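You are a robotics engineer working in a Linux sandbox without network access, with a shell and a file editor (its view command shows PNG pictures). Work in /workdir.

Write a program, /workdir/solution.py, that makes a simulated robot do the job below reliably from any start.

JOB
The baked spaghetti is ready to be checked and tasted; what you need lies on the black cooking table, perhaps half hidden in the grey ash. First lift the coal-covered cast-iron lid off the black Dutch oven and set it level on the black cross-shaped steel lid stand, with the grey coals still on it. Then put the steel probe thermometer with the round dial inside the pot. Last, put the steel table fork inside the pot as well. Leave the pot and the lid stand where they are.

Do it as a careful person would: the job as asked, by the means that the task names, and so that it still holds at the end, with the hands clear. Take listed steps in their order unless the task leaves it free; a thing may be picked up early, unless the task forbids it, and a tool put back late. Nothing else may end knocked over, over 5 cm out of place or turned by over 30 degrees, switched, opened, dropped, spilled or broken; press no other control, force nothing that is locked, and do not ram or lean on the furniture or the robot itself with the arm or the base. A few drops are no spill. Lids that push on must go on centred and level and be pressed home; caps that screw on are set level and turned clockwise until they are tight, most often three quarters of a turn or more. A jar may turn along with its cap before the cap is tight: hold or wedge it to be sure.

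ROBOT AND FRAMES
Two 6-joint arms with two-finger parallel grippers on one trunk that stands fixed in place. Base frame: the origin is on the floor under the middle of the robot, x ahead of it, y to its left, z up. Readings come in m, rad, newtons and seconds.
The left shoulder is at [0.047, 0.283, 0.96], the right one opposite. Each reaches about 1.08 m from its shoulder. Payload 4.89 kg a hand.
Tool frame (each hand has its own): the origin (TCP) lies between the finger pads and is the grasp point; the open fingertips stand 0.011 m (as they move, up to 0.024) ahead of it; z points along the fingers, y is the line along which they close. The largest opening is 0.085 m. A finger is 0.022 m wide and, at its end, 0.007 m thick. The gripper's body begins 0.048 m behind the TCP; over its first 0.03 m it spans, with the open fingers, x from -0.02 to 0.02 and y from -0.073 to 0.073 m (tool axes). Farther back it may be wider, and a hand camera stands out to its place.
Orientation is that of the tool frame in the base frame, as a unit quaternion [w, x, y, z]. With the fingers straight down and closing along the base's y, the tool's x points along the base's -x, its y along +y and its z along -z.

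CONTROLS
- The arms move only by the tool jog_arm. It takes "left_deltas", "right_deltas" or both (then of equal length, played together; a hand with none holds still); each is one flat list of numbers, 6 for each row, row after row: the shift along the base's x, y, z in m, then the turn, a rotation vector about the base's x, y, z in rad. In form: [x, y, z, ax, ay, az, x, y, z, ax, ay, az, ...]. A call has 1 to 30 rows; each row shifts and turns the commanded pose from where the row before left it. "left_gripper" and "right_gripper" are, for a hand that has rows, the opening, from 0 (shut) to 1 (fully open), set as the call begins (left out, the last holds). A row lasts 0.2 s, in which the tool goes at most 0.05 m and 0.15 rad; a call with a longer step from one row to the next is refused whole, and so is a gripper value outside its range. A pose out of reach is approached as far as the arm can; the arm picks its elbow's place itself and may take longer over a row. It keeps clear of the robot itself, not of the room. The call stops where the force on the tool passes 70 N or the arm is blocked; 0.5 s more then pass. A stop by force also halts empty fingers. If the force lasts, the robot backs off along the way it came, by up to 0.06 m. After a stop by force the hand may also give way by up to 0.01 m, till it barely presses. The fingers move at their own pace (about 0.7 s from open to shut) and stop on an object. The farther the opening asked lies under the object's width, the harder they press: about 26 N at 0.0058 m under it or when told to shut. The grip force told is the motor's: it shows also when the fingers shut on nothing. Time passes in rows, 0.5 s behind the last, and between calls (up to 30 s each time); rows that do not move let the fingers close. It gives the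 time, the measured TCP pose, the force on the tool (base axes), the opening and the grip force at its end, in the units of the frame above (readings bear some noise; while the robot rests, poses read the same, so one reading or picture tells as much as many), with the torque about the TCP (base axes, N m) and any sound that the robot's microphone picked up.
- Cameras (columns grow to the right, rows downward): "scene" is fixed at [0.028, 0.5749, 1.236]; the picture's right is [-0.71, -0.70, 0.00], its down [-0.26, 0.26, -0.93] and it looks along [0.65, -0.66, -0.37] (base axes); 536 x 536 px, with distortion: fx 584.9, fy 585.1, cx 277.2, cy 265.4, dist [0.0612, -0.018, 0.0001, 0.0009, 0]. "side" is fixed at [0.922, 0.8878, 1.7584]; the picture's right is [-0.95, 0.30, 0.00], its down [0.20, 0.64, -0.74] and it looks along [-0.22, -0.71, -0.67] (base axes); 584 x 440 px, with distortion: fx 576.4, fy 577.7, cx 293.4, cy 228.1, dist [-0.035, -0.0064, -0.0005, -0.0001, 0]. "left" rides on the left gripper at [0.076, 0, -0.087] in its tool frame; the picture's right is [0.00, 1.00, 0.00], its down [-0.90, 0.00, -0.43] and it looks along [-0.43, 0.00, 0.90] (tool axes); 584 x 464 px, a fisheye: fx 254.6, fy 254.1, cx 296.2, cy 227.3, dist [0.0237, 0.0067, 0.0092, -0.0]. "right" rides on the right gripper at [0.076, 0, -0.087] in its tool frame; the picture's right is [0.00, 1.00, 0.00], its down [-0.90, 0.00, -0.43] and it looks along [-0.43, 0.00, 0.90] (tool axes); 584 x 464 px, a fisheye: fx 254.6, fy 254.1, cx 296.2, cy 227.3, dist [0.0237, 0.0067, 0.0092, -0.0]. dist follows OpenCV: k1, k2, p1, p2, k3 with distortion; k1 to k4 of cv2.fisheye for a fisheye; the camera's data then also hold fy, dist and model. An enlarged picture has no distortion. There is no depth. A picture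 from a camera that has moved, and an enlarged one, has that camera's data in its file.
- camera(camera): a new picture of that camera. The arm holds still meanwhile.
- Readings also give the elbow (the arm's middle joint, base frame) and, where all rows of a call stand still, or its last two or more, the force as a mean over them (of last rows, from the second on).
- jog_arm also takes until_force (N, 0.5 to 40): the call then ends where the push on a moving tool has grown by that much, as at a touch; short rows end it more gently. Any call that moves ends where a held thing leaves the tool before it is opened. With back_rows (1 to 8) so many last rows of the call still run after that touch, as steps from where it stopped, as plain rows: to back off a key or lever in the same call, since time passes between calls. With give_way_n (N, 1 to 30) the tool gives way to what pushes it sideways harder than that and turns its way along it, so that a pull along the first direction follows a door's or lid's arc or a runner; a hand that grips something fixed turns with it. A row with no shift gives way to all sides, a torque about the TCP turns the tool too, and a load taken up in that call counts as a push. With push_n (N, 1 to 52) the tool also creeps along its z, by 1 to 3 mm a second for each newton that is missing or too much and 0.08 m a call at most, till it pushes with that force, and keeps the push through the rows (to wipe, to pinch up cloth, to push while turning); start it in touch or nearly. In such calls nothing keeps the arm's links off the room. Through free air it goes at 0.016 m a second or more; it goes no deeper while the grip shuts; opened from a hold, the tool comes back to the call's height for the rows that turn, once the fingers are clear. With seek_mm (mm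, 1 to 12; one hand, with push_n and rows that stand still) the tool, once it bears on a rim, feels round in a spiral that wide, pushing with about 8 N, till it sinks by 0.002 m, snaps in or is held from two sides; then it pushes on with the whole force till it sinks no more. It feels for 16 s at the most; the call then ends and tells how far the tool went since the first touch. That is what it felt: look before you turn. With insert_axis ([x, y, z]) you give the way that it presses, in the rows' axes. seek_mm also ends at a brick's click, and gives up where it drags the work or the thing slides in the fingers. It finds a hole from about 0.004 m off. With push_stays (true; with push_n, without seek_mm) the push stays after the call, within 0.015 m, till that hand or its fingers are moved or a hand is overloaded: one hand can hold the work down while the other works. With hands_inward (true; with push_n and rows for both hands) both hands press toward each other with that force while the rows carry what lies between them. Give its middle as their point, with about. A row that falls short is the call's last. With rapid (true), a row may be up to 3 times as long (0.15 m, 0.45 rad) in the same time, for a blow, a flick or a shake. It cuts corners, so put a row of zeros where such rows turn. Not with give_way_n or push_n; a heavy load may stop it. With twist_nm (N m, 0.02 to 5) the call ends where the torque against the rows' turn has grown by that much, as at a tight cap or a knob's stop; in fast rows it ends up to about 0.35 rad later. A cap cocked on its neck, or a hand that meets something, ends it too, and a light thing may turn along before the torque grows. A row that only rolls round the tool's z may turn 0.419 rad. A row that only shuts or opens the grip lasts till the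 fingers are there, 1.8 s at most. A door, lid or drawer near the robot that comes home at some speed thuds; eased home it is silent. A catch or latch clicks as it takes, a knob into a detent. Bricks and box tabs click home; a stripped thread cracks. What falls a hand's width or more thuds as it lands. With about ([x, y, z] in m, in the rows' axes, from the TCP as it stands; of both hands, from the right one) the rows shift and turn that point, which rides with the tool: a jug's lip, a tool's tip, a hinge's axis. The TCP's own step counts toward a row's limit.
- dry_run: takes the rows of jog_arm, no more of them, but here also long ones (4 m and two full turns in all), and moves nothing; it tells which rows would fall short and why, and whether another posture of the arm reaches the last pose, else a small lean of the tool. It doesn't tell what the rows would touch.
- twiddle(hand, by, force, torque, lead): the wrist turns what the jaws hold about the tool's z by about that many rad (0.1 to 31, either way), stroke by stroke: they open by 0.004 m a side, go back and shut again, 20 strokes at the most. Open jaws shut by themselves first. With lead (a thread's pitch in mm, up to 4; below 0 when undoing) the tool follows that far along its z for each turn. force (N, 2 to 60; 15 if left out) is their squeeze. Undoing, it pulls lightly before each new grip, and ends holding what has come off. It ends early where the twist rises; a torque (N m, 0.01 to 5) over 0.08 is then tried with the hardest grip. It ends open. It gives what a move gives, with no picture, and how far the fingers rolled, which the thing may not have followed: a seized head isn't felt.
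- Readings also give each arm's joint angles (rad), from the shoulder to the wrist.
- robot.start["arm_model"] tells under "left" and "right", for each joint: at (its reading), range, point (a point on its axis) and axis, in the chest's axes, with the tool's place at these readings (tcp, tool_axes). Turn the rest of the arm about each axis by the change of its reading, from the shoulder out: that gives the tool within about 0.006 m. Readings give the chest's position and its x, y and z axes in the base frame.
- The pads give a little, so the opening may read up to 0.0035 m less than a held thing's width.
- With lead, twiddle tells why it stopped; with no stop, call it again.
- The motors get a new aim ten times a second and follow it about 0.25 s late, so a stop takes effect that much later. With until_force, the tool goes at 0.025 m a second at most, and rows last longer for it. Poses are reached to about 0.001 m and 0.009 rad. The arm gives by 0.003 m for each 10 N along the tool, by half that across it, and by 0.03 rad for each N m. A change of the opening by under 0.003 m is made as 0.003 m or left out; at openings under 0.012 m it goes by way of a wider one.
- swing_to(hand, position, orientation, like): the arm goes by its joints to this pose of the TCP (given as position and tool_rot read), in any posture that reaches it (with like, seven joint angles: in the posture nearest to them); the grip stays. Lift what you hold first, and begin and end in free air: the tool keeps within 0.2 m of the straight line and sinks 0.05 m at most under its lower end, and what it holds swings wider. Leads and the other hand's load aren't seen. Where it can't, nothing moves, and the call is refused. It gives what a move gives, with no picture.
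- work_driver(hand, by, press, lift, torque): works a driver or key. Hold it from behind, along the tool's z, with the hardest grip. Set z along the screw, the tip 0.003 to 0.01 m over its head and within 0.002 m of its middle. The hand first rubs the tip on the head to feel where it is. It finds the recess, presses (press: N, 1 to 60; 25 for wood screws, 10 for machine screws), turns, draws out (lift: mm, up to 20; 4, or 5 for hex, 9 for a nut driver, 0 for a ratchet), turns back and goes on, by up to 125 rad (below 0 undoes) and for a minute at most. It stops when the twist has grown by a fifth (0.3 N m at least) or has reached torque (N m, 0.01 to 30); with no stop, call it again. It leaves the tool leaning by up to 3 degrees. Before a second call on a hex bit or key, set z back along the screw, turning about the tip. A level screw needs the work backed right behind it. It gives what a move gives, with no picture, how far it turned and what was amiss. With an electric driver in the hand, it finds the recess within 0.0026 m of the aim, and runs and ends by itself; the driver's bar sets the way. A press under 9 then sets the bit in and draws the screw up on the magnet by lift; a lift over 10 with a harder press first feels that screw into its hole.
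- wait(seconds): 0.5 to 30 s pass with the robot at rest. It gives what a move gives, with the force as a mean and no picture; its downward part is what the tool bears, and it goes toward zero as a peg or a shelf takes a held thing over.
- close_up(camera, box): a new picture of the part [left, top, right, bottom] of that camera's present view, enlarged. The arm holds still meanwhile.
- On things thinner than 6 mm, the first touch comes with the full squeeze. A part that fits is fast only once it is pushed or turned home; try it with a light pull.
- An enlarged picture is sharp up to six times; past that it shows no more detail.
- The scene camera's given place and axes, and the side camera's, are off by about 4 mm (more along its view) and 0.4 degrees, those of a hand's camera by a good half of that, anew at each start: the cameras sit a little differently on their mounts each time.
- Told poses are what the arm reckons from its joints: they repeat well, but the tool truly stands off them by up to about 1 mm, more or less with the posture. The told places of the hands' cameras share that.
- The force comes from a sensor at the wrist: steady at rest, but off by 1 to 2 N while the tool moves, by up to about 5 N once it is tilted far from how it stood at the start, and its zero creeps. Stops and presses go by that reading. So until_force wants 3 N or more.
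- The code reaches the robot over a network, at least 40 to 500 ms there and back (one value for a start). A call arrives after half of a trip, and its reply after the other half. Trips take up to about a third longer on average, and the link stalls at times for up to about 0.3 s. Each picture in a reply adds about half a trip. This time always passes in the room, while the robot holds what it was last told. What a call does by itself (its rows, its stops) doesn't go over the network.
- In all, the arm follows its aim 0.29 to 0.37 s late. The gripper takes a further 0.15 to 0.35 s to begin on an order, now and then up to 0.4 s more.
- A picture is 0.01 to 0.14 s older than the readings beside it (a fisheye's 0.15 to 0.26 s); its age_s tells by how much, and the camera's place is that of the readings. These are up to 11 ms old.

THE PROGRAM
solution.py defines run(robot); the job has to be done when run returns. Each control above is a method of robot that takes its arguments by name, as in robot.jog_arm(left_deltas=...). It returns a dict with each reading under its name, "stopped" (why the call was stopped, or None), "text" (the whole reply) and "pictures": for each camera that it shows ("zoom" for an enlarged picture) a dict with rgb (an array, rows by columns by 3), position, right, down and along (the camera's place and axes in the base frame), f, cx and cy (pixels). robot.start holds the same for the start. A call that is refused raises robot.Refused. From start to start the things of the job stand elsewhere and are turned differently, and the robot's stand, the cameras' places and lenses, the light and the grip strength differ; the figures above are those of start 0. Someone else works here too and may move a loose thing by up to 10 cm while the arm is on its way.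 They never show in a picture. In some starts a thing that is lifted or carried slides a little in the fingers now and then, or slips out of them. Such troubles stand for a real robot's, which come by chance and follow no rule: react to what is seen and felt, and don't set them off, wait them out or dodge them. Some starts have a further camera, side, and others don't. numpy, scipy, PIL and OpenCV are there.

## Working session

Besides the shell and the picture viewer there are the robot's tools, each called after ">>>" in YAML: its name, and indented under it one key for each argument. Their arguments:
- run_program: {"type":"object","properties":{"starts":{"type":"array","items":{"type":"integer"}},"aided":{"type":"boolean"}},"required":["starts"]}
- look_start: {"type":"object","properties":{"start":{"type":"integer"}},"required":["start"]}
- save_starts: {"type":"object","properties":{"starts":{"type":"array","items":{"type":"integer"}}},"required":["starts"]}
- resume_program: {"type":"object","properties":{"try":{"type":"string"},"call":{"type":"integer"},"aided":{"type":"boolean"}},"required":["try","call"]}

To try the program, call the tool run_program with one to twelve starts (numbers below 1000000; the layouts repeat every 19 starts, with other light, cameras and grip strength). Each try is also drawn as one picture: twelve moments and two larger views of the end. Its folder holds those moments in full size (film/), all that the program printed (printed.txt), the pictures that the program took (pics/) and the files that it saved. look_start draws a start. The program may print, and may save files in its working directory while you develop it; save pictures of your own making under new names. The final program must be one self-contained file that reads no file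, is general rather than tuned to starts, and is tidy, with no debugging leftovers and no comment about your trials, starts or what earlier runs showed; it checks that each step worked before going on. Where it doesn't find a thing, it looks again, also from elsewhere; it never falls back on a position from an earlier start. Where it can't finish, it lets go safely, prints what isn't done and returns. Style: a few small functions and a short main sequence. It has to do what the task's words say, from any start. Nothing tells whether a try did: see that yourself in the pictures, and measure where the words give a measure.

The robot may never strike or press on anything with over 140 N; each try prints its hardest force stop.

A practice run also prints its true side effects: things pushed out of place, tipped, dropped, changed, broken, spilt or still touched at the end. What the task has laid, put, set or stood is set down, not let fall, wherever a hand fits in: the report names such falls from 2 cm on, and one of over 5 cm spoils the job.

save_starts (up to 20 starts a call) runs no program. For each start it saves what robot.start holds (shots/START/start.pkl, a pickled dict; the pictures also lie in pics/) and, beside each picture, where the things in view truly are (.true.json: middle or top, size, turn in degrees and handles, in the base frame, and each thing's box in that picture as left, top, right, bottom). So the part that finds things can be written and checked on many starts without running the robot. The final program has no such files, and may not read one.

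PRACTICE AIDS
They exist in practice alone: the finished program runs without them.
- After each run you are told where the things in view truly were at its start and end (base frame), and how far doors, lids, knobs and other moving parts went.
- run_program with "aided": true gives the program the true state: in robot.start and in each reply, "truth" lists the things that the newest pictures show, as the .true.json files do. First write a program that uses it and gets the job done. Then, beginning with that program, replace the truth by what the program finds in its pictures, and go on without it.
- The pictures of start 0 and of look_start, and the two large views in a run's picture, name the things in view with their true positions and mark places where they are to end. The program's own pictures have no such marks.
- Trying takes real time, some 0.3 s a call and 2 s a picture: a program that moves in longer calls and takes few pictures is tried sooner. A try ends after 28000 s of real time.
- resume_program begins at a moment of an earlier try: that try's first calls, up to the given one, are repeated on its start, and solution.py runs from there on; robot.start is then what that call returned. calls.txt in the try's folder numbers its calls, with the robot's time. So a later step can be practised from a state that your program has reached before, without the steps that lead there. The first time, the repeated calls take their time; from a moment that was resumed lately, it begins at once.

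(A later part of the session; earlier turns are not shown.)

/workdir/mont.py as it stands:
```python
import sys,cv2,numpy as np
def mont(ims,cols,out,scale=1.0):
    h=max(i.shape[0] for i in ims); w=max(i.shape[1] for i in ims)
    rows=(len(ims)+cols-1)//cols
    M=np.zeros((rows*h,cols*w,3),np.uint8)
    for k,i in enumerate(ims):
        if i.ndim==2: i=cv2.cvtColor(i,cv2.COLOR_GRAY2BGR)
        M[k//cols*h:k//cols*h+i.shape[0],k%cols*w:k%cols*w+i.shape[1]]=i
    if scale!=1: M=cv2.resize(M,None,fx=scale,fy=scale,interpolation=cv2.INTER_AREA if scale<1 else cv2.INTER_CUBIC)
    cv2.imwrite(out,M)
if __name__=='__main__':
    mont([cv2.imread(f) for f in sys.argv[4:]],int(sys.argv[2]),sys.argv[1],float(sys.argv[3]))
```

```bash
cd /workdir; cat src/f_job.py src/z_dev.py; cat see.py data.py t2.py
```

```text
# ---------------------------------------------------------------- the lid

def hook_pose(bar, heading, roll, tilt, depth=HOOK_DEPTH, drop=0.0):
    """The open hand with its lower finger that deep under the bar and that far below it."""
    pose = tool_pose(bar, heading, tilt, roll)
    over = np.cos(tilt) * level(heading) + np.sin(tilt) * UP
    return shifted(pose, (HOOK_SIDE - drop) * over + (depth - 0.011) * pose[:3, 2])


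def hook_way(bar, heading, roll, tilt):
    """From beside the handle to the finger lying deep under it; steep at first, to pass the coals."""
    stages = [(48 * DEG, -0.008, 0.004), (53 * DEG, 0.028, 0.004), (tilt, HOOK_DEPTH + 0.001, 0.0035)]
    return [hook_pose(bar, heading, roll, *stage) for stage in stages]


def carry_way(bar, heading, roll, tilt, goal, turn):
    """From over the pot to just over the goal, keeping clear of the pot's lugs on the way down."""
    away = (goal - bar) * [1, 1, 0]
    beside = goal + away * max(0, (LID_RADIUS + POT_OUTSIDE + 0.012) / span(away) - 1)
    lifted = bar + 0.062 * UP
    across = np.array([*beside[:2], lifted[2]])
    places = [lifted, (lifted + across) / 2, across, beside + 0.025 * UP, goal + 0.025 * UP]
    return [hook_pose(place, heading + share * turn, roll, tilt) for place, share in zip(places, (0, 0.5, 1, 1, 1))]


def lid_margin(arm, way, roll, rings):
    poses = through(*way)
    bars = poses[:, :3, 3] + poses[:, :3, :3] @ [0, -np.sign(roll) * HOOK_SIDE, 0.011 - HOOK_DEPTH]
    return arm.margin(poses, rings + [post(bars - 0.02 * UP, LID_RADIUS), post(bars - 0.008 * UP, 0.15)])


def plan_lid(room, goal):
    """Choose the arm, the side of the handle, the hand's roll and tilt, and the lid's turn on the way."""
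    best, choice = -0.01, None
    bar, rings = room.lid.place, room.rings(room.thermometer, room.fork)
    quarters = (-np.pi / 2, np.pi / 2)
    for arm, side, roll, tilt in product(room.arms, quarters, quarters, np.array([66, 63, 60]) * DEG):
        heading = room.lid.heading + side
        way_in = hook_way(bar, heading, roll, tilt)
        at_pot = min(0.03, lid_margin(arm, [shifted(way_in[0], 0.13 * UP)] + way_in, roll, rings))
        for turn in sorted(np.arange(-140, 141, 5) * DEG, key=abs):
            cost = 0.005 * abs(turn) + 0.06 * (66 * DEG - tilt)
            if at_pot - cost <= best:
                break
            way = way_in[-1:] + carry_way(bar, heading, roll, tilt, goal, turn) + hook_way(goal, heading + turn, roll, tilt)[::-1]
            worth = min(at_pot, lid_margin(arm, way, roll, rings)) - cost
            if worth > best:
                best, choice = worth, (arm, side, roll, tilt, turn)
    if choice is None:
        raise Unfinished('neither arm can carry the lid to the stand')
    return choice


def set_lid_down(arm, goal, hook, unloaded):
    """Lower the lid till the finger is free of its weight, then draw the finger out."""
    for sink in np.arange(-0.005, 0.016, 0.0025):
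        arm.go(hook_pose(goal - sink * UP, *hook), speed=0.015)
        if arm.load - unloaded < 5:
            break
    else:
        raise Setback('the stand does not bear the lid')
    arm.go(*hook_way(goal - sink * UP, *hook)[::-1], speed=0.025, until_force=15)
    arm.move(shifted(arm.aim, -0.03 * arm.aim[:3, 2]), until_force=10)
    arm.rise(0.21)


def move_lid(room, lid):
    find(room, room.stand)
    goal = room.stand.place + [-0.012, 0, BAR_ON_STAND]  # a little short, to clear the table's back plate
    arm, side, roll, tilt, turn = plan_lid(room, goal)
    entry = hook_way(lid.place, lid.heading + side, roll, tilt)[0]
    room.bring(arm, shifted(entry, 0.13 * UP))
    arm.grip(FULL_OPENING)
    arm.go(shifted(entry, 0.01 * UP - 0.04 * entry[:3, 2]))
    look_again(room, arm, lid)
    room.measure_pot()
    goal[2] = room.table + BAR_ON_STAND
    arm.go(*hook_way(lid.place, lid.heading + side, roll, tilt), speed=0.025, until_force=20)
    unloaded = arm.load
    for number, pose in enumerate(carry_way(lid.place, lid.heading + side, roll, tilt, goal, turn)):
        arm.go(pose, speed=0.08 if number else 0.03)
        if abs(arm.load - unloaded - LID_WEIGHT) > LID_WEIGHT / 2:
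            raise Setback('the lid does not hang freely on the finger')
    set_lid_down(arm, goal, (lid.heading + side + turn, roll, tilt), unloaded)
    lid.place = goal
    find(room, lid)
    if span(lid.place - room.stand.place) > 0.05 or abs(lid.place[2] - goal[2]) > 0.012:
        raise Unfinished('the lid does not lie level on the stand')


# ---------------------------------------------------------------- thermometer and fork

HAND_BALLS = np.array([[0, 0.052, -0.07], [0, -0.052, -0.07], [0, 0.05, -0.04], [0, -0.05, -0.04], [-0.045, 0, -0.085], CAMERA])


def hand_margin(arm, way, rings):
    poses = through(*way)
    points = poses[:, None, :3, 3] + HAND_BALLS @ poses[:, :3, :3].transpose(0, 2, 1)
    return min(arm.margin(poses, rings), clearance(points, 0.025, rings))


def slide_out(room, thing):
    """The level shift that frees a thing from under the lid: as far as may be sideways, to stay over the table."""
    feet, radii = thing.footing(thing.place, thing.heading), thing.body[:, 1]
    side = np.copysign(1, np.sin(bearing(thing.place - room.lid.place) - thing.heading))
    for angle in np.array([110, 130, 155, 180]) * DEG:
        shifts = np.outer(np.arange(0, 0.3, 0.01), level(thing.heading + side * angle))
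        last = np.argmax([clearance(feet + shift, radii, room.lid.rings()) > 0.012 for shift in shifts])
        if clearance(feet + shifts[1:last + 2, None], radii, room.stand.rings() + room.rings()[1:]) > 0.005:
            break
    return shifts[last]


def lift_way(room, thing, lean, roll):
    """From the grasp to a height that clears the pot's rim."""
    grasp = thing.grasp(thing.place, thing.heading, lean, roll)
    out = shifted(grasp, slide_out(room, thing) + 0.006 * UP)
    return [grasp, shifted(grasp, 0.006 * UP), out, shifted(out, (POT_RIM + 0.04) * UP)]


def plan_thing(room, thing, laid):
    """Choose the arm, the grip, and where and how turned the thing is to lie in the pot."""
    best, choice = -0.025, None
    rings = room.rings(room.lid, *laid)
    for arm, lean, roll in product(room.arms, thing.leans, thing.rolls):
        way = lift_way(room, thing, lean, roll)
        at_table = min(0.025, hand_margin(arm, [shifted(way[0], 0.2 * UP)] + way, rings)) - 0.02 * abs(lean - thing.leans[0])
        for turn, towards in product(sorted(np.arange(-150, 151, 15) * DEG, key=abs), np.arange(0, 360, 45) * DEG):
            if at_table - 0.003 * abs(turn) <= best:
                break
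            end = room.pot + 0.04 * level(towards) + FOOD_LEVEL * UP, thing.heading + turn
            down = thing.grasp(*end, lean, roll)
            over = shifted(down, (way[-1][2, 3] - down[2, 3]) * UP)
            space = clearance(thing.footing(*end), thing.body[:, 1], rings)
            worth = min(at_table, space, hand_margin(arm, [way[-1], over, down], rings)) - 0.003 * abs(turn)
            if worth > best:
                best, choice = worth, (arm, lean, roll, end)
    if choice is None:
        raise Unfinished(f'neither arm can bring the {thing.name} to the pot')
    return choice


def pinch(arm, thing, grasp):
    """Feel down to the thing and close on it. Where the table is in the way, the fingertips stay just over it."""
    arm.go(shifted(grasp, 0.03 * UP), until_force=6)
    if not arm.move(grasp, speed=0.01, until_force=5):
        if arm.pose[2, 3] > grasp[2, 3] + 0.012:
            raise Setback(f'the fingers met something over the {thing.name}')
        arm.go(shifted(arm.aim, 0.002 * UP))
    arm.grip(0)
    if not arm.holds():
        raise Setback(f'the fingers missed the {thing.name}')


def lay_down(arm, thing, down):
    """Lower a thing till it touches the food, let go, and make sure that it stays behind."""
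    arm.go(shifted(down, (arm.aim[2, 3] - down[2, 3]) * UP), shifted(down, 0.045 * UP))
    if arm.move(shifted(down, 0.02 * UP), speed=0.02, until_force=5):
        arm.move(shifted(down, -0.03 * UP), speed=0.008, until_force=3)
    arm.grip(0.03)
    arm.rise(0.2)
    arm.grip(0)
    if arm.holds():
        raise Setback(f'the {thing.name} stuck to the fingers')
    arm.grip(FULL_OPENING)


def put_in_pot(room, thing):
    laid = [room.thermometer] if thing is room.fork else []
    thing.place[2] = room.table
    arm, lean, roll, end = plan_thing(room, thing, laid)
    grasp = thing.grasp(thing.place, thing.heading, lean, roll)
    room.bring(arm, shifted(grasp, 0.24 * UP))
    arm.grip(thing.opening)
    arm.go(shifted(grasp, 0.08 * UP))
    look_again(room, arm, thing)
    grasp, *way = lift_way(room, thing, lean, roll)
    pinch(arm, thing, grasp)
    arm.go(*(shifted(pose, (arm.aim - grasp)[:3, 3]) for pose in way), speed=0.06)
    lay_down(arm, thing, thing.grasp(*end, lean, roll))
    thing.place, thing.heading = end


# ---------------------------------------------------------------- the job

def persist(step, room, thing):
    """Try a step a few times. After a setback, back out and look for the thing anew."""
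    for _ in range(ATTEMPTS):
        try:
            return step(room, thing)
        except Setback as setback:
            print(f'Trying again, as {setback}.')
            for arm in room.arms:
                arm.back_out()
            find(room, thing)
    raise Unfinished(f'every attempt at the {thing.name} failed')


def run(robot):
    room = Room(robot)
    steps = [(move_lid, room.lid, 'lid on its stand'),
             (put_in_pot, room.thermometer, 'thermometer in the pot'),
             (put_in_pot, room.fork, 'fork in the pot')]
    try:
        for arm in room.arms:
            arm.calibrate()
        find(room, room.lid)
        room.measure_pot()
        find(room, room.thermometer)
        find(room, room.fork)
        while steps:
            step, thing, outcome = steps[0]
            persist(step, room, thing)
            print('Done:', outcome)
            steps.pop(0)
    except (Unfinished, robot.Refused) as trouble:
        print(f'Not done: {", ".join(outcome for *_, outcome in steps)} ({trouble})')
    for arm in room.arms:
        arm.back_out()
        arm.park()


# ================================================================ development wrapper
import pickle, time as _time
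np.set_printoptions(precision=3, suppress=True, linewidth=220)
LOG, TRACE, TRUTH = [], open('trace.txt', 'w'), {}
NAMES = {'lid': 'dutch oven lid', 'lid stand': 'lid stand top', 'thermometer': 'probe thermometer', 'fork': 'fork'}
TAG = ['start']
def note(*a): print(*a, file=TRACE, flush=True)
class Spy:
    def __init__(self, robot): self._r = robot; self.start = robot.start; self.Refused = robot.Refused; self.take(robot.start)
    def take(self, reply):
        for t in reply.get('truth') or []:
            old = TRUTH.get(t['name'])
            if old and t['name'] in NAMES.values() and not TAG[0].startswith('carry'):
                d = np.subtract(t.get('centre', t.get('top')), old.get('centre', old.get('top')))
                if np.linalg.norm(d) > 0.004: note('   MOVED', t['name'], d, 'to', t.get('centre'), 'yaw', t['yaw'], 'tilt', t.get('tilt'))
            TRUTH[t['name']] = t
    def __getattr__(self, name):
        def call(**kw):
            try: reply = getattr(self._r, name)(**kw)
            except self.Refused as e: note('REFUSED', name, str(e)[:150]); raise
            self.take(reply)
            side = kw.get('hand') or kw.get('camera') or ('left' if 'left_deltas' in kw else 'right')
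            if name == 'close_up':
                c = dict(reply['pictures']['zoom']); c['rgb'] = cv2.imencode('.png', c['rgb'])[1]; c['side'] = side
                arm = ROOM[0].arms[side == 'right']; c['shift'] = arm.pose[:3, :3] @ arm.lens_shift; c['pose'] = arm.pose
                LOG.append((TAG[0], c, list(TRUTH.values())))
            elif name != 'wait':
                note('%5.1f' % reply['time_s'], name[:5], side[0], np.array(reply[side + '_position']), 'f', np.array(reply[side + '_force']).round(1), 'g', reply[side + '_finger_gap'], (reply['stopped'] or '')[20:90])
            return reply
        return call
def told(thing):
    t = TRUTH.get(NAMES[thing.name])
    if not t: return None
    if thing.name == 'lid': return np.array(t['handles'][0]), t['yaw'] * DEG
    if thing.name == 'lid stand': return np.array([*t['top'][:2], 0.7]), (t['yaw'] + 45) * DEG
    return np.array([*t['centre'][:2], 0.7]), t['yaw'] * DEG
def report(what, thing):
    t = told(thing); period = np.pi / 2 if thing.name == 'lid stand' else 2 * np.pi
    note('##', what, thing.name, thing.place, '%.0f' % (thing.heading / DEG), 'ERR %s %.1f' % (((thing.place - t[0]) * 1000).round(1), ((thing.heading - t[1] + period / 2) % period - period / 2) / DEG) if t else '')
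def wrap_fn(name, before=None, after=None):
    inner = globals()[name]
    def outer(*a, **k):
        if before: before(*a)
        r = inner(*a, **k)
        if after: after(r, *a)
        return r
    globals()[name] = outer
def tag(t): TAG[0] = t
wrap_fn('find', lambda room, thing: tag('find ' + thing.name), lambda r, room, thing: report('found', thing))
wrap_fn('look_again', lambda room, arm, thing: tag('near ' + thing.name), lambda r, room, arm, thing: (report('again', thing), tag('carry')))
wrap_fn('fit', after=lambda r, views, outline, *a: note('   fit', len(views), outline.__name__[:-8], ' | '.join('%.2f %s %.0f' % (f.score, f.place, f.heading / DEG) for f in r[:3])))
wrap_fn('plan_lid', after=lambda r, *a: note('## plan lid', r[0].side, np.degrees(r[1:])))
wrap_fn('plan_thing', after=lambda r, room, thing, *a: note('## plan', thing.name, r[0].side, np.degrees(r[1:3]), r[3][0] - room.pot, '%.0f' % (r[3][1] / DEG)))
ROOM = []
_Room, _run = Room, run
def Room(robot):
    ROOM.append(_Room(robot)); return ROOM[0]
def run(robot):
    t = _time.process_time()
    try: _run(Spy(robot))
    finally:
        note('cpu %.0f' % (_time.process_time() - t))
        pickle.dump(LOG, open('log.pkl', 'wb'))
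import os; os.environ['OMP_NUM_THREADS']=os.environ['OPENBLAS_NUM_THREADS']='1'
import clean
from clean import *
from data import logs
from mont import mont
import time,sys,warnings; warnings.simplefilter('ignore')
np.set_printoptions(precision=3, suppress=True, linewidth=220); cv2.setNumThreads(1)
wrap=lambda a:(a+np.pi)%(2*np.pi)-np.pi
def told(T,name):
    if name=='lid': t=T['dutch oven lid']; return np.array(t['handles'][0]),t['yaw']*DEG
    if name=='stand': t=T['lid stand top']; return np.array([*t['top'][:2],0.7]),(t['yaw']+45)*DEG
    if name=='thermometer': t=T['probe thermometer']; h=t['yaw']*DEG; return np.array([*t['centre'][:2],0.7]),h
    if name=='fork': t=T['fork']; h=t['yaw']*DEG; return np.array([*t['centre'][:2],0.7]),h
def V(c): return View(c,c['shift'])
def parts_at(v,o,p,h,gap=0.0015):
    b=v.sampler(p,gap/2); spin=Rotation.from_euler('z',h).as_matrix()
    return np.array([np.nanmean(np.tanh(3*(b(p[None],P[0]@spin.T)-b(p[None],P[1]@spin.T)))) for P in o((v.eye-p)@spin,gap)])
def crop(c,o,p,h,size=0.26,gap=0.0015,px=440,label=''):
    v=V(c); q=(p-v.eye)@v.matrix.T; u,w=q[:2]/q[2]
    half=size/2*c['f']/q[2]; sc=px/2/half
    M=np.array([[sc,0,px/2-u*sc],[0,sc,px/2-w*sc]]); im=cv2.warpAffine(np.ascontiguousarray(c['rgb'][...,::-1]),M,(px,px),flags=cv2.INTER_CUBIC)
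    if o:
      spin=Rotation.from_euler('z',h).as_matrix(); P=np.hstack(o((v.eye-p)@spin,gap))@spin.T+p
      for Q,col in zip(P,((0,200,0),(0,0,255))):
        q=(Q-v.eye)@v.matrix.T; q=q[:,:2]/q[:,2:]@M[:,:2]+M[:,2]
        for x in q: cv2.circle(im,tuple(x.round().astype(int)),1,col,-1)
    cv2.putText(im,label,(5,20),0,0.6,(0,255,255),2)
    return im
def pic(c,label=''):
    im=np.ascontiguousarray(c['rgb'][...,::-1]); cv2.putText(im,label,(5,25),0,0.8,(0,255,255),2); return im
O={'lid':handle_outline,'stand':stand_outline,'thermometer':thermometer_outline,'fork':fork_outline}
def centred(c,p):
    v=V(c); q=(p-v.eye)@v.matrix.T; u=q[:2]/q[2]; return np.linalg.norm(u-292)<130 and .3<np.linalg.norm(p-v.eye)<.43
def pair(L,name):
    C=[(c,T) for tag,c,T in L if tag=='find '+('lid stand' if name=='stand' else name)]
    for (a,T),(b,_) in zip(C,C[1:]):
        try: p=told(T,name)[0]
        except KeyError: continue
        if centred(a,p) and centred(b,p): return [a,b],T
    return None,None
def mask(v,T):
    bar=told(T,'lid')[0]; v.hide(np.array([*T['dutch oven']['centre'][:2],.7+POT_RIM]),POT_OUTSIDE-.015,POT_RIM); v.hide(bar-.02*UP,LID_RADIUS+.003,.03); return v
import pickle,glob,numpy as np,cv2
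def logs(*pre):
    for d in sorted(sum([glob.glob(f'/workdir/runs/{a}') for a in pre],[])):
        try: L=pickle.load(open(d+'/log.pkl','rb'))
        except Exception: continue
        out=[]; T={}
        for tag,c,tr in L:
            c=dict(c); c['rgb']=cv2.imdecode(c['rgb'],1)
            for k in('position','right','down','along'): c[k]=np.array(c[k])
            T=dict(T); T.update({t['name']:t for t in tr or []})
            out.append((tag,c,T))
        yield d.split('/')[-1],out
from dev import *
import clean
from clean import *
import time,sys
np.set_printoptions(precision=3, suppress=True, linewidth=220)
def setup(s):
    r=Fake(s); T=things(s); room=Room(r)
    room.lid.place=np.array(T['dutch oven lid']['handles'][0]); room.lid.heading=T['dutch oven lid']['yaw']*DEG; room.measure_pot()
    room.stand.place=np.array([*T['lid stand top']['top'][:2],.7]); room.stand.heading=(T['lid stand top']['yaw']+45)*DEG
    for th,n in((room.thermometer,'probe thermometer'),(room.fork,'fork')):
        th.place=np.array([*T[n]['centre'][:2],.7]); th.heading=T[n]['yaw']*DEG
    return room
def spy(fn,*a):
    out={}
    def prof(frame,ev,arg):
        if ev=='return' and frame.f_code is fn.__code__: out['best']=frame.f_locals['best']
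    sys.setprofile(prof)
    try: r=fn(*a)
    except Unfinished: r=None
    finally: sys.setprofile(None)
    return r,out['best']
if __name__=='__main__':
  for s in range(19):
    room=setup(s); t=time.time(); goal=room.stand.place+[-.012,0,BAR_ON_STAND]
    c,b=spy(plan_lid,room,goal); print(s,'lid %.3f'%b,c[0].side[0],np.degrees(c[1:]).round(),end=' ')
    room.lid.place=goal; laid=[]
    for th in(room.thermometer,room.fork):
        so=slide_out(room,th)
        c,b=spy(plan_thing,room,th,laid)
        print('|',th.name[:2],'%.3f'%b,so[:2],*((c[0].side[0],np.degrees(c[1:3]).round(),(c[3][0]-room.pot)[:2].round(2),round(c[3][1]/DEG)) if c else ()),end=' ')
        if c: th.place,th.heading=c[3]; laid=[th]
    print('%.0fs'%(time.time()-t))
```

View /workdir/start0/pics/000_side.png

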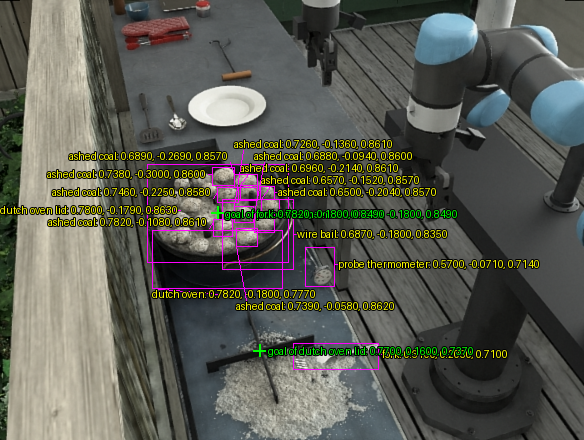

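View /workdir/start0/pics/000_scene.png

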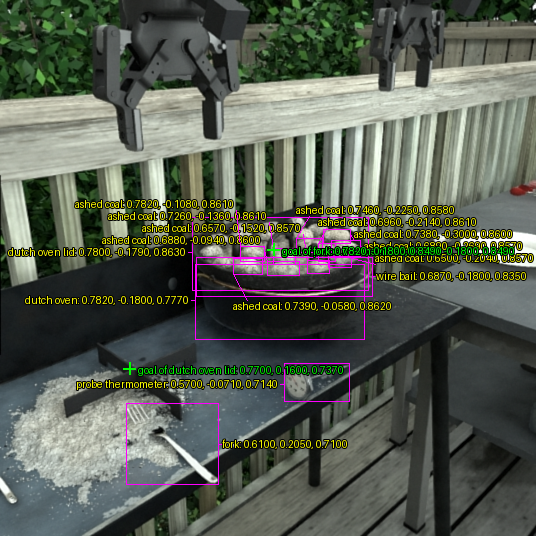

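```bash
cd /workdir; ls; ls runs | tail -30; ls shots | head -60; nproc; cat runs/025_*/trace.txt | grep -v swing | head -120
```

```text
base.py
clean.py
conv.py
data.py
dev.py
e1.py
e10.py
e11.py
e12.py
e13.py
e14.py
e2.py
e3.py
e4.py
e5.py
e6.py
e7.py
e8.py
e9.py
kin.py
mk.sh
mont.py
moved.py
old
ortho.py
pics
plan2.py
runs
see.py
shots
solution.py
src
start0
summ.py
t1.py
t10.py
t11.py
t2.py
t3.py
t4.py
t5.py
t6.py
t7.py
t8.py
t9.py
v
020_start4
020_start5
020_start6
021_start1
021_start10
021_start11
021_start3
021_start4
021_start5
021_start7
021_start8
022_start4
023_start4
024_start38
024_start46
025_start38
025_start42
025_start46
025_start48
old_start0
old_start1
old_start10
old_start11
old_start2
old_start3
old_start4
old_start5
old_start6
old_start7
old_start8
0
1
10
11
12
13
14
15
16
17
18
2
3
4
5
6
7
8
9
2
   fit 1 pads 0.92 [0.418 0.5   1.22 ] 0
## aim left [-0.036 -0.058  0.   ] [-1.5   0.5   0.25]
   fit 1 pads 0.92 [0.42 0.5  1.22] 0
   fit 1 pads 0.92 [ 0.42  -0.496  1.219] 0
## aim right [-0.115 -0.062  0.   ] [ 0.5   -4.25  -0.249]
   fit 1 pads 0.92 [ 0.42  -0.5    1.221] 0
   fit 1 ash 0.68 [ 0.784 -0.17   0.887] 0 | 0.63 [ 0.74  -0.098  0.931] 0 | 0.55 [0.724 0.19  0.859] 0
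   fit 1 ash 0.93 [ 0.784 -0.174  0.867] 0 | 0.50 [ 0.724 -0.13   0.907] 0 | 0.48 [0.624 0.078 0.919] 0
   fit 2 ash 0.96 [ 0.78  -0.178  0.883] 0
   fit 2 handle 0.76 [ 0.78  -0.181  0.882] 92 | 0.40 [ 0.772 -0.161  0.898] -67 | 0.24 [ 0.802 -0.193  0.873] -132
## found lid [ 0.78  -0.181  0.882] 92 ERR [-0.  -1.6 -5.1] 1.0
   fit 1 thermometer 0.69 [ 0.57  -0.052  0.695] -89 | 0.59 [0.554 0.156 0.695] -91 | 0.55 [ 0.553 -0.066  0.695] -89
   fit 1 thermometer 0.92 [ 0.569 -0.069  0.695] -91 | 0.58 [ 0.569 -0.043  0.695] 91 | 0.52 [ 1.064 -0.034  0.695] 111
   fit 2 thermometer 0.73 [ 0.57  -0.07   0.695] -89 | 0.46 [ 0.632 -0.093  0.695] -108 | 0.45 [ 0.548 -0.069  0.695] -84
   fit 2 thermometer 0.49 [0.551 0.078 0.695] -86 | 0.48 [0.551 0.161 0.695] -86 | 0.45 [0.551 0.132 0.695] -86
   fit 2 thermometer 0.49 [0.618 0.453 0.695] 6 | 0.44 [0.805 0.453 0.695] 174 | 0.42 [0.705 0.402 0.695] 178
   fit 1 thermometer 0.58 [0.553 0.168 0.695] -89 | 0.55 [0.552 0.085 0.695] 88 | 0.52 [0.592 0.208 0.695] -182
   fit 1 thermometer 0.92 [ 0.57  -0.071  0.695] -89 | 0.62 [0.595 0.207 0.695] 176 | 0.62 [0.568 0.208 0.695] 0
   fit 1 thermometer 0.73 [ 0.57  -0.072  0.695] -91 | 0.60 [ 0.57  -0.032  0.695] -88 | 0.51 [ 0.635 -0.071  0.695] 71
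   fit 2 thermometer 0.77 [ 0.57  -0.071  0.695] -89 | 0.45 [ 0.629 -0.096  0.695] -109 | 0.44 [ 0.548 -0.069  0.695] -84
## found thermometer [ 0.57  -0.071  0.695] -89 ERR [ 0.  -0.  -5.1] 0.6
   fit 1 fork 0.84 [0.612 0.206 0.695] 0 | 0.61 [ 0.554 -0.155  0.695] -88 | 0.58 [0.758 0.402 0.695] 0
   fit 1 fork 0.64 [0.553 0.098 0.695] 88 | 0.63 [0.553 0.142 0.695] 88 | 0.56 [ 0.77  -0.493  0.695] 179
   fit 2 fork 0.58 [0.609 0.206 0.695] 0 | 0.43 [0.552 0.136 0.695] 92 | 0.39 [0.554 0.263 0.695] 93
   fit 2 fork 0.64 [0.61  0.205 0.695] 0 | 0.53 [0.553 0.102 0.695] 88 | 0.49 [0.554 0.032 0.695] -88
   fit 2 fork 0.44 [ 0.551 -0.056  0.695] 92 | 0.44 [ 0.554 -0.198  0.695] -89 | 0.37 [ 0.657 -0.164  0.695] -19
   fit 1 fork 0.73 [0.611 0.204 0.695] -2 | 0.58 [0.755 0.401 0.695] 0 | 0.55 [0.544 0.208 0.695] 176
   fit 1 fork 0.81 [0.611 0.207 0.695] 0 | 0.60 [0.554 0.145 0.695] 88 | 0.54 [ 0.553 -0.112  0.695] -93
   fit 1 fork 0.57 [ 0.77  -0.494  0.695] -181 | 0.49 [ 0.652 -0.497  0.695] -1 | 0.48 [ 0.572 -0.042  0.695] 88
   fit 2 fork 0.60 [0.609 0.203 0.695] -2 | 0.43 [0.554 0.136 0.695] 89 | 0.42 [0.554 0.105 0.695] 89
   fit 2 fork 0.64 [0.609 0.205 0.695] 0 | 0.51 [0.554 0.097 0.695] 89 | 0.41 [0.552 0.077 0.695] -93
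   fit 2 fork 0.52 [0.844 0.456 0.695] 180 | 0.43 [0.787 0.457 0.695] 0 | 0.43 [0.668 0.457 0.695] 0
   fit 1 fork 0.55 [1.134 0.095 0.695] -19 | 0.55 [0.756 0.405 0.695] 3 | 0.54 [0.706 0.403 0.695] -179
   fit 1 fork 0.64 [ 0.609 -0.495  0.695] -180 | 0.60 [ 0.587 -0.495  0.695] -181 | 0.55 [ 0.934 -0.379  0.695] 92
   fit 2 fork 0.54 [ 0.654 -0.496  0.695] 0 | 0.53 [ 0.615 -0.494  0.695] 179 | 0.48 [ 0.688 -0.497  0.695] -1
177.5 jog_a l [0.97  0.268 0.988] f [-0.4  0.1 -0.2] g 0.0852 
178.4 jog_a l [0.974 0.266 0.988] f [-3.4  0.2  0.9] g 0.0852 ft hand): the force on the tool passed its limit at 92 N (the readings
183.8 jog_a l [1.008 0.076 0.95 ] f [1.1 1.  0.1] g 0.0852 
   fit 2 fork 0.36 [1.115 0.11  0.695] 13 | 0.33 [1.036 0.124 0.695] 118 | 0.32 [1.235 0.168 0.695] -125
   fit 2 fork 0.53 [0.841 0.457 0.695] 180 | 0.47 [0.655 0.459 0.695] -181 | 0.45 [0.806 0.457 0.695] 0
   fit 1 stand 0.80 [0.769 0.163 0.695] 0 | 0.39 [0.77  0.611 0.695] -1 | 0.38 [ 0.919 -0.148  0.695] -11
   fit 1 stand 0.46 [ 1.009 -0.193  0.695] 29 | 0.45 [ 1.045 -0.12   0.695] -14 | 0.42 [ 0.948 -0.271  0.695] -5
   fit 2 stand 0.75 [0.769 0.161 0.695] 0 | 0.26 [0.693 0.16  0.695] -2 | 0.23 [0.748 0.181 0.695] -23
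## found lid stand [0.769 0.161 0.695] 0 ERR [-1.   1.  -5.1] 0.0
cpu 15
   fit 1 pads 0.91 [0.419 0.5   1.223] 0
## aim left [0.255 0.086 0.   ] [-0.75  0.5   2.25]
   fit 1 pads 0.92 [0.42 0.5  1.22] 0
   fit 1 pads 0.91 [ 0.42  -0.498  1.222] 0
## aim right [0.003 0.036 0.   ] [-0.75 -2.25  2.25]
   fit 1 pads 0.91 [ 0.42 -0.5   1.22] 0
   fit 1 ash 0.51 [0.736 0.234 0.919] 0 | 0.49 [0.748 0.346 0.923] 0 | 0.49 [0.744 0.182 0.927] 0
   fit 1 ash 0.93 [ 0.892 -0.322  0.875] 0 | 0.56 [0.756 0.002 0.907] 0 | 0.53 [0.712 0.15  0.951] 0
   fit 2 ash 0.96 [ 0.888 -0.322  0.883] 0
   fit 2 handle 0.77 [ 0.886 -0.324  0.882] 94 | 0.34 [ 0.89  -0.338  0.865] -104 | 0.34 [ 0.877 -0.308  0.899] -67
## found lid [ 0.886 -0.324  0.882] 94 ERR [ 0.5 -0.5 -6.8] 1.1
   fit 1 thermometer 0.75 [ 0.672 -0.073  0.695] -89 | 0.58 [0.653 0.154 0.695] -88 | 0.55 [1.135 0.491 0.695] -162
   fit 1 thermometer 0.93 [ 0.67  -0.068  0.695] -91 | 0.68 [ 0.671 -0.043  0.695] 86 | 0.66 [0.651 0.108 0.695] -88
   fit 2 thermometer 0.54 [ 0.651 -0.069  0.695] -88 | 0.49 [ 0.671 -0.071  0.695] -91 | 0.42 [0.648 0.003 0.695] 84
   fit 2 thermometer 0.51 [0.687 0.204 0.695] -179 | 0.47 [0.651 0.13  0.695] -86 | 0.46 [0.651 0.153 0.695] -86
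   fit 2 thermometer 0.53 [ 0.79  -0.46   0.695] -34 | 0.52 [ 0.733 -0.492  0.695] -175 | 0.49 [ 0.783 -0.499  0.695] 175
   fit 1 thermometer 0.55 [0.651 0.162 0.695] -86 | 0.54 [0.651 0.063 0.695] 87 | 0.47 [0.651 0.384 0.695] 87
   fit 1 thermometer 0.84 [ 0.672 -0.073  0.695] -91 | 0.52 [0.651 0.139 0.695] -86 | 0.49 [0.652 0.054 0.695] 87
   fit 1 thermometer 0.93 [ 0.67  -0.069  0.695] -89 | 0.52 [ 0.929 -0.097  0.695] -171 | 0.51 [ 0.65  -0.431  0.695] 87
   fit 2 thermometer 0.53 [ 0.67  -0.071  0.695] -89 | 0.49 [ 0.649 -0.067  0.695] -85 | 0.40 [ 0.651 -0.126  0.695] 88
   fit 2 thermometer 0.50 [0.687 0.205 0.695] -180 | 0.49 [0.652 0.064 0.695] 87 | 0.48 [0.652 0.158 0.695] -88
   fit 2 thermometer 0.48 [0.652 0.123 0.695] -87 | 0.39 [0.649 0.049 0.695] 84 | 0.32 [0.551 0.142 0.695] 58
   fit 1 thermometer 0.90 [ 0.671 -0.074  0.695] -91 | 0.58 [0.945 0.453 0.695] 6 | 0.57 [0.884 0.453 0.695] 174
   fit 1 thermometer 0.93 [ 0.668 -0.069  0.695] -89 | 0.58 [ 1.171 -0.232  0.695] 107 | 0.56 [ 0.728 -0.492  0.695] -176
   fit 2 thermometer 0.54 [ 0.651 -0.069  0.695] -88 | 0.46 [ 0.671 -0.071  0.695] -91 | 0.41 [0.648 0.004 0.695] 84
143.5 jog_a r [ 1.014 -0.142  0.944] f [-1.2  0.3  0. ] g 0.0851 
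144.4 jog_a r [ 1.014 -0.144  0.944] f [-1.2  0.2  0.2] g 0.0851 
151.0 jog_a r [ 1.042 -0.315  0.943] f [ 1.  -0.8 -1. ] g 0.0851 
   fit 2 thermometer 0.44 [ 1.097 -0.321  0.695] -42 | 0.38 [ 1.088 -0.303  0.695] 120 | 0.38 [ 1.074 -0.329  0.695] 152
   fit 2 thermometer 0.41 [0.965 0.458 0.695] -3 | 0.38 [0.874 0.454 0.695] -183 | 0.37 [0.905 0.454 0.695] 3
   fit 1 fork 0.65 [0.709 0.205 0.695] 0 | 0.61 [1.141 0.494 0.695] 21 | 0.58 [0.859 0.401 0.695] 0
   fit 1 fork 0.62 [ 0.767 -0.494  0.695] 0 | 0.51 [ 0.698 -0.495  0.695] -180 | 0.51 [0.531 0.028 0.695] -89
   fit 2 fork 0.49 [0.655 0.096 0.695] 89 | 0.48 [0.713 0.2   0.695] -3 | 0.42 [0.655 0.143 0.695] 89
   fit 2 fork 0.61 [ 0.761 -0.494  0.695] 1 | 0.58 [ 0.841 -0.493  0.695] 2 | 0.56 [ 0.699 -0.495  0.695] 179
196.1 jog_a l [0.993 0.584 0.964] f [ 2.7  0.7 -1. ] g 0.0851 
197.4 jog_a l [1.021 0.588 0.952] f [ 2.8  0.4 -0.8] g 0.0851 
205.7 jog_a l [1.032 0.382 0.95 ] f [ 0.1 -0.2 -0.4] g 0.0851 
   fit 2 fork 0.42 [1.046 0.456 0.695] -1 | 0.33 [1.228 0.559 0.695] 47 | 0.32 [1.162 0.569 0.695] 94
   fit 1 fork 0.64 [0.711 0.202 0.695] -2 | 0.58 [0.856 0.401 0.695] 1 | 0.56 [0.652 0.103 0.695] 92
   fit 1 fork 0.73 [0.709 0.205 0.695] 0 | 0.54 [0.644 0.204 0.695] -179 | 0.52 [ 0.655 -0.109  0.695] 88
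   fit 1 fork 0.58 [ 0.766 -0.494  0.695] 0 | 0.55 [ 1.089 -0.498  0.695] 165 | 0.53 [ 0.652 -0.055  0.695] 91
   fit 2 fork 0.48 [0.709 0.201 0.695] -3 | 0.47 [0.655 0.102 0.695] 89 | 0.41 [0.655 0.143 0.695] 89
   fit 2 fork 0.64 [ 0.767 -0.494  0.695] 1 | 0.56 [ 0.84  -0.494  0.695] 2 | 0.54 [ 0.708 -0.495  0.695] 180
   fit 2 fork 0.52 [0.943 0.456 0.695] 180 | 0.44 [0.875 0.498 0.695] -93 | 0.43 [0.884 0.457 0.695] 1
   fit 1 fork 0.78 [0.71  0.205 0.695] 0 | 0.58 [0.857 0.405 0.695] 5 | 0.55 [0.642 0.204 0.695] 180
   fit 1 fork 0.62 [ 0.754 -0.496  0.695] -1 | 0.51 [ 0.781 -0.318  0.695] -49 | 0.51 [ 0.625 -0.494  0.695] 180
   fit 2 fork 0.48 [0.71  0.198 0.695] -5 | 0.47 [0.655 0.102 0.695] 89 | 0.36 [0.771 0.115 0.695] 173
   fit 2 fork 0.61 [ 0.754 -0.494  0.695] 1 | 0.59 [ 0.841 -0.493  0.695] 2 | 0.54 [ 0.71  -0.495  0.695] -180
   fit 2 fork 0.53 [0.943 0.456 0.695] 180 | 0.44 [0.886 0.458 0.695] 2 | 0.41 [0.857 0.406 0.695] 5
   fit 1 stand 0.84 [0.87  0.161 0.695] 0 | 0.44 [0.646 0.01  0.695] 0 | 0.38 [ 0.447 -0.12   0.695] -16
   fit 1 stand 0.46 [ 0.905 -0.469  0.695] 15 | 0.46 [ 1.174 -0.39   0.695] 9 | 0.46 [ 0.644 -0.004  0.695] -1
   fit 2 stand 0.78 [0.869 0.16  0.695] 0 | 0.25 [0.856 0.177 0.695] -15 | 0.23 [0.889 0.174 0.695] -16
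## found lid stand [0.869 0.16  0.695] 0 ERR [-1.   0.  -4.8] 0.0
cpu 18
   fit 1 pads 0.92 [0.42  0.498 1.223] 0
## aim left [-0.059  0.017  0.   ] [0.502 2.001 2.999]
   fit 1 pads 0.92 [0.419 0.5   1.22 ] 0
   fit 1 pads 0.91 [ 0.421 -0.499  1.218] 0
## aim right [0.224 0.048 0.   ] [ 1.747 -1.253 -1.75 ]
   fit 1 pads 0.91 [ 0.42  -0.501  1.22 ] 0
   fit 1 ash 0.56 [0.76  0.11  0.947] 0 | 0.56 [0.772 0.222 0.939] 0 | 0.53 [0.76  0.086 0.951] 0
   fit 1 ash 0.93 [ 0.896 -0.442  0.875] 0 | 0.53 [0.82  0.062 0.807] 0 | 0.52 [ 0.536 -0.334  0.875] 0
   fit 2 ash 0.96 [ 0.888 -0.442  0.875] 0
   fit 2 handle 0.82 [ 0.888 -0.44   0.885] -10 | 0.33 [ 0.9   -0.433  0.864] -19 | 0.23 [ 0.899 -0.455  0.873] -98
## found lid [ 0.888 -0.44   0.885] -10 ERR [-0.  -0.1 -1.5] 0.1
   fit 1 thermometer 0.59 [0.701 0.065 0.698] -87 | 0.55 [ 0.701 -0.033  0.698] 87 | 0.51 [0.7   0.31  0.698] -87
   fit 1 thermometer 0.89 [ 0.722 -0.168  0.698] -89 | 0.61 [0.702 0.014 0.698] -87 | 0.57 [ 0.774 -0.588  0.698] -173
   fit 2 thermometer 0.95 [ 0.721 -0.172  0.698] -91 | 0.54 [ 0.701 -0.166  0.698] -87 | 0.35 [ 0.702 -0.22   0.698] 89
## found thermometer [ 0.721 -0.172  0.698] -91 ERR [ 1.  -1.  -1.5] -0.5
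   fit 1 fork 0.62 [0.762 0.106 0.698] 0 | 0.57 [0.907 0.3   0.698] 0 | 0.53 [0.808 0.299 0.698] -179
   fit 1 fork 0.59 [ 0.799 -0.597  0.698] -3 | 0.58 [0.761 0.106 0.698] 2 | 0.54 [ 0.724 -0.144  0.698] 88
   fit 2 fork 0.66 [0.76  0.105 0.698] 0 | 0.49 [0.703 0.006 0.698] 91 | 0.47 [0.703 0.046 0.698] 91
   fit 2 fork 0.61 [ 0.818 -0.6    0.698] -2 | 0.54 [ 0.847 -0.592  0.698] 5 | 0.51 [ 0.898 -0.536  0.698] 68
   fit 2 fork 0.47 [0.988 0.358 0.698] -181 | 0.45 [0.906 0.301 0.698] 1 | 0.43 [0.934 0.355 0.698] -178
   fit 1 fork 0.61 [0.759 0.105 0.698] -2 | 0.55 [0.906 0.298 0.698] -2 | 0.55 [0.691 0.108 0.698] 176
```

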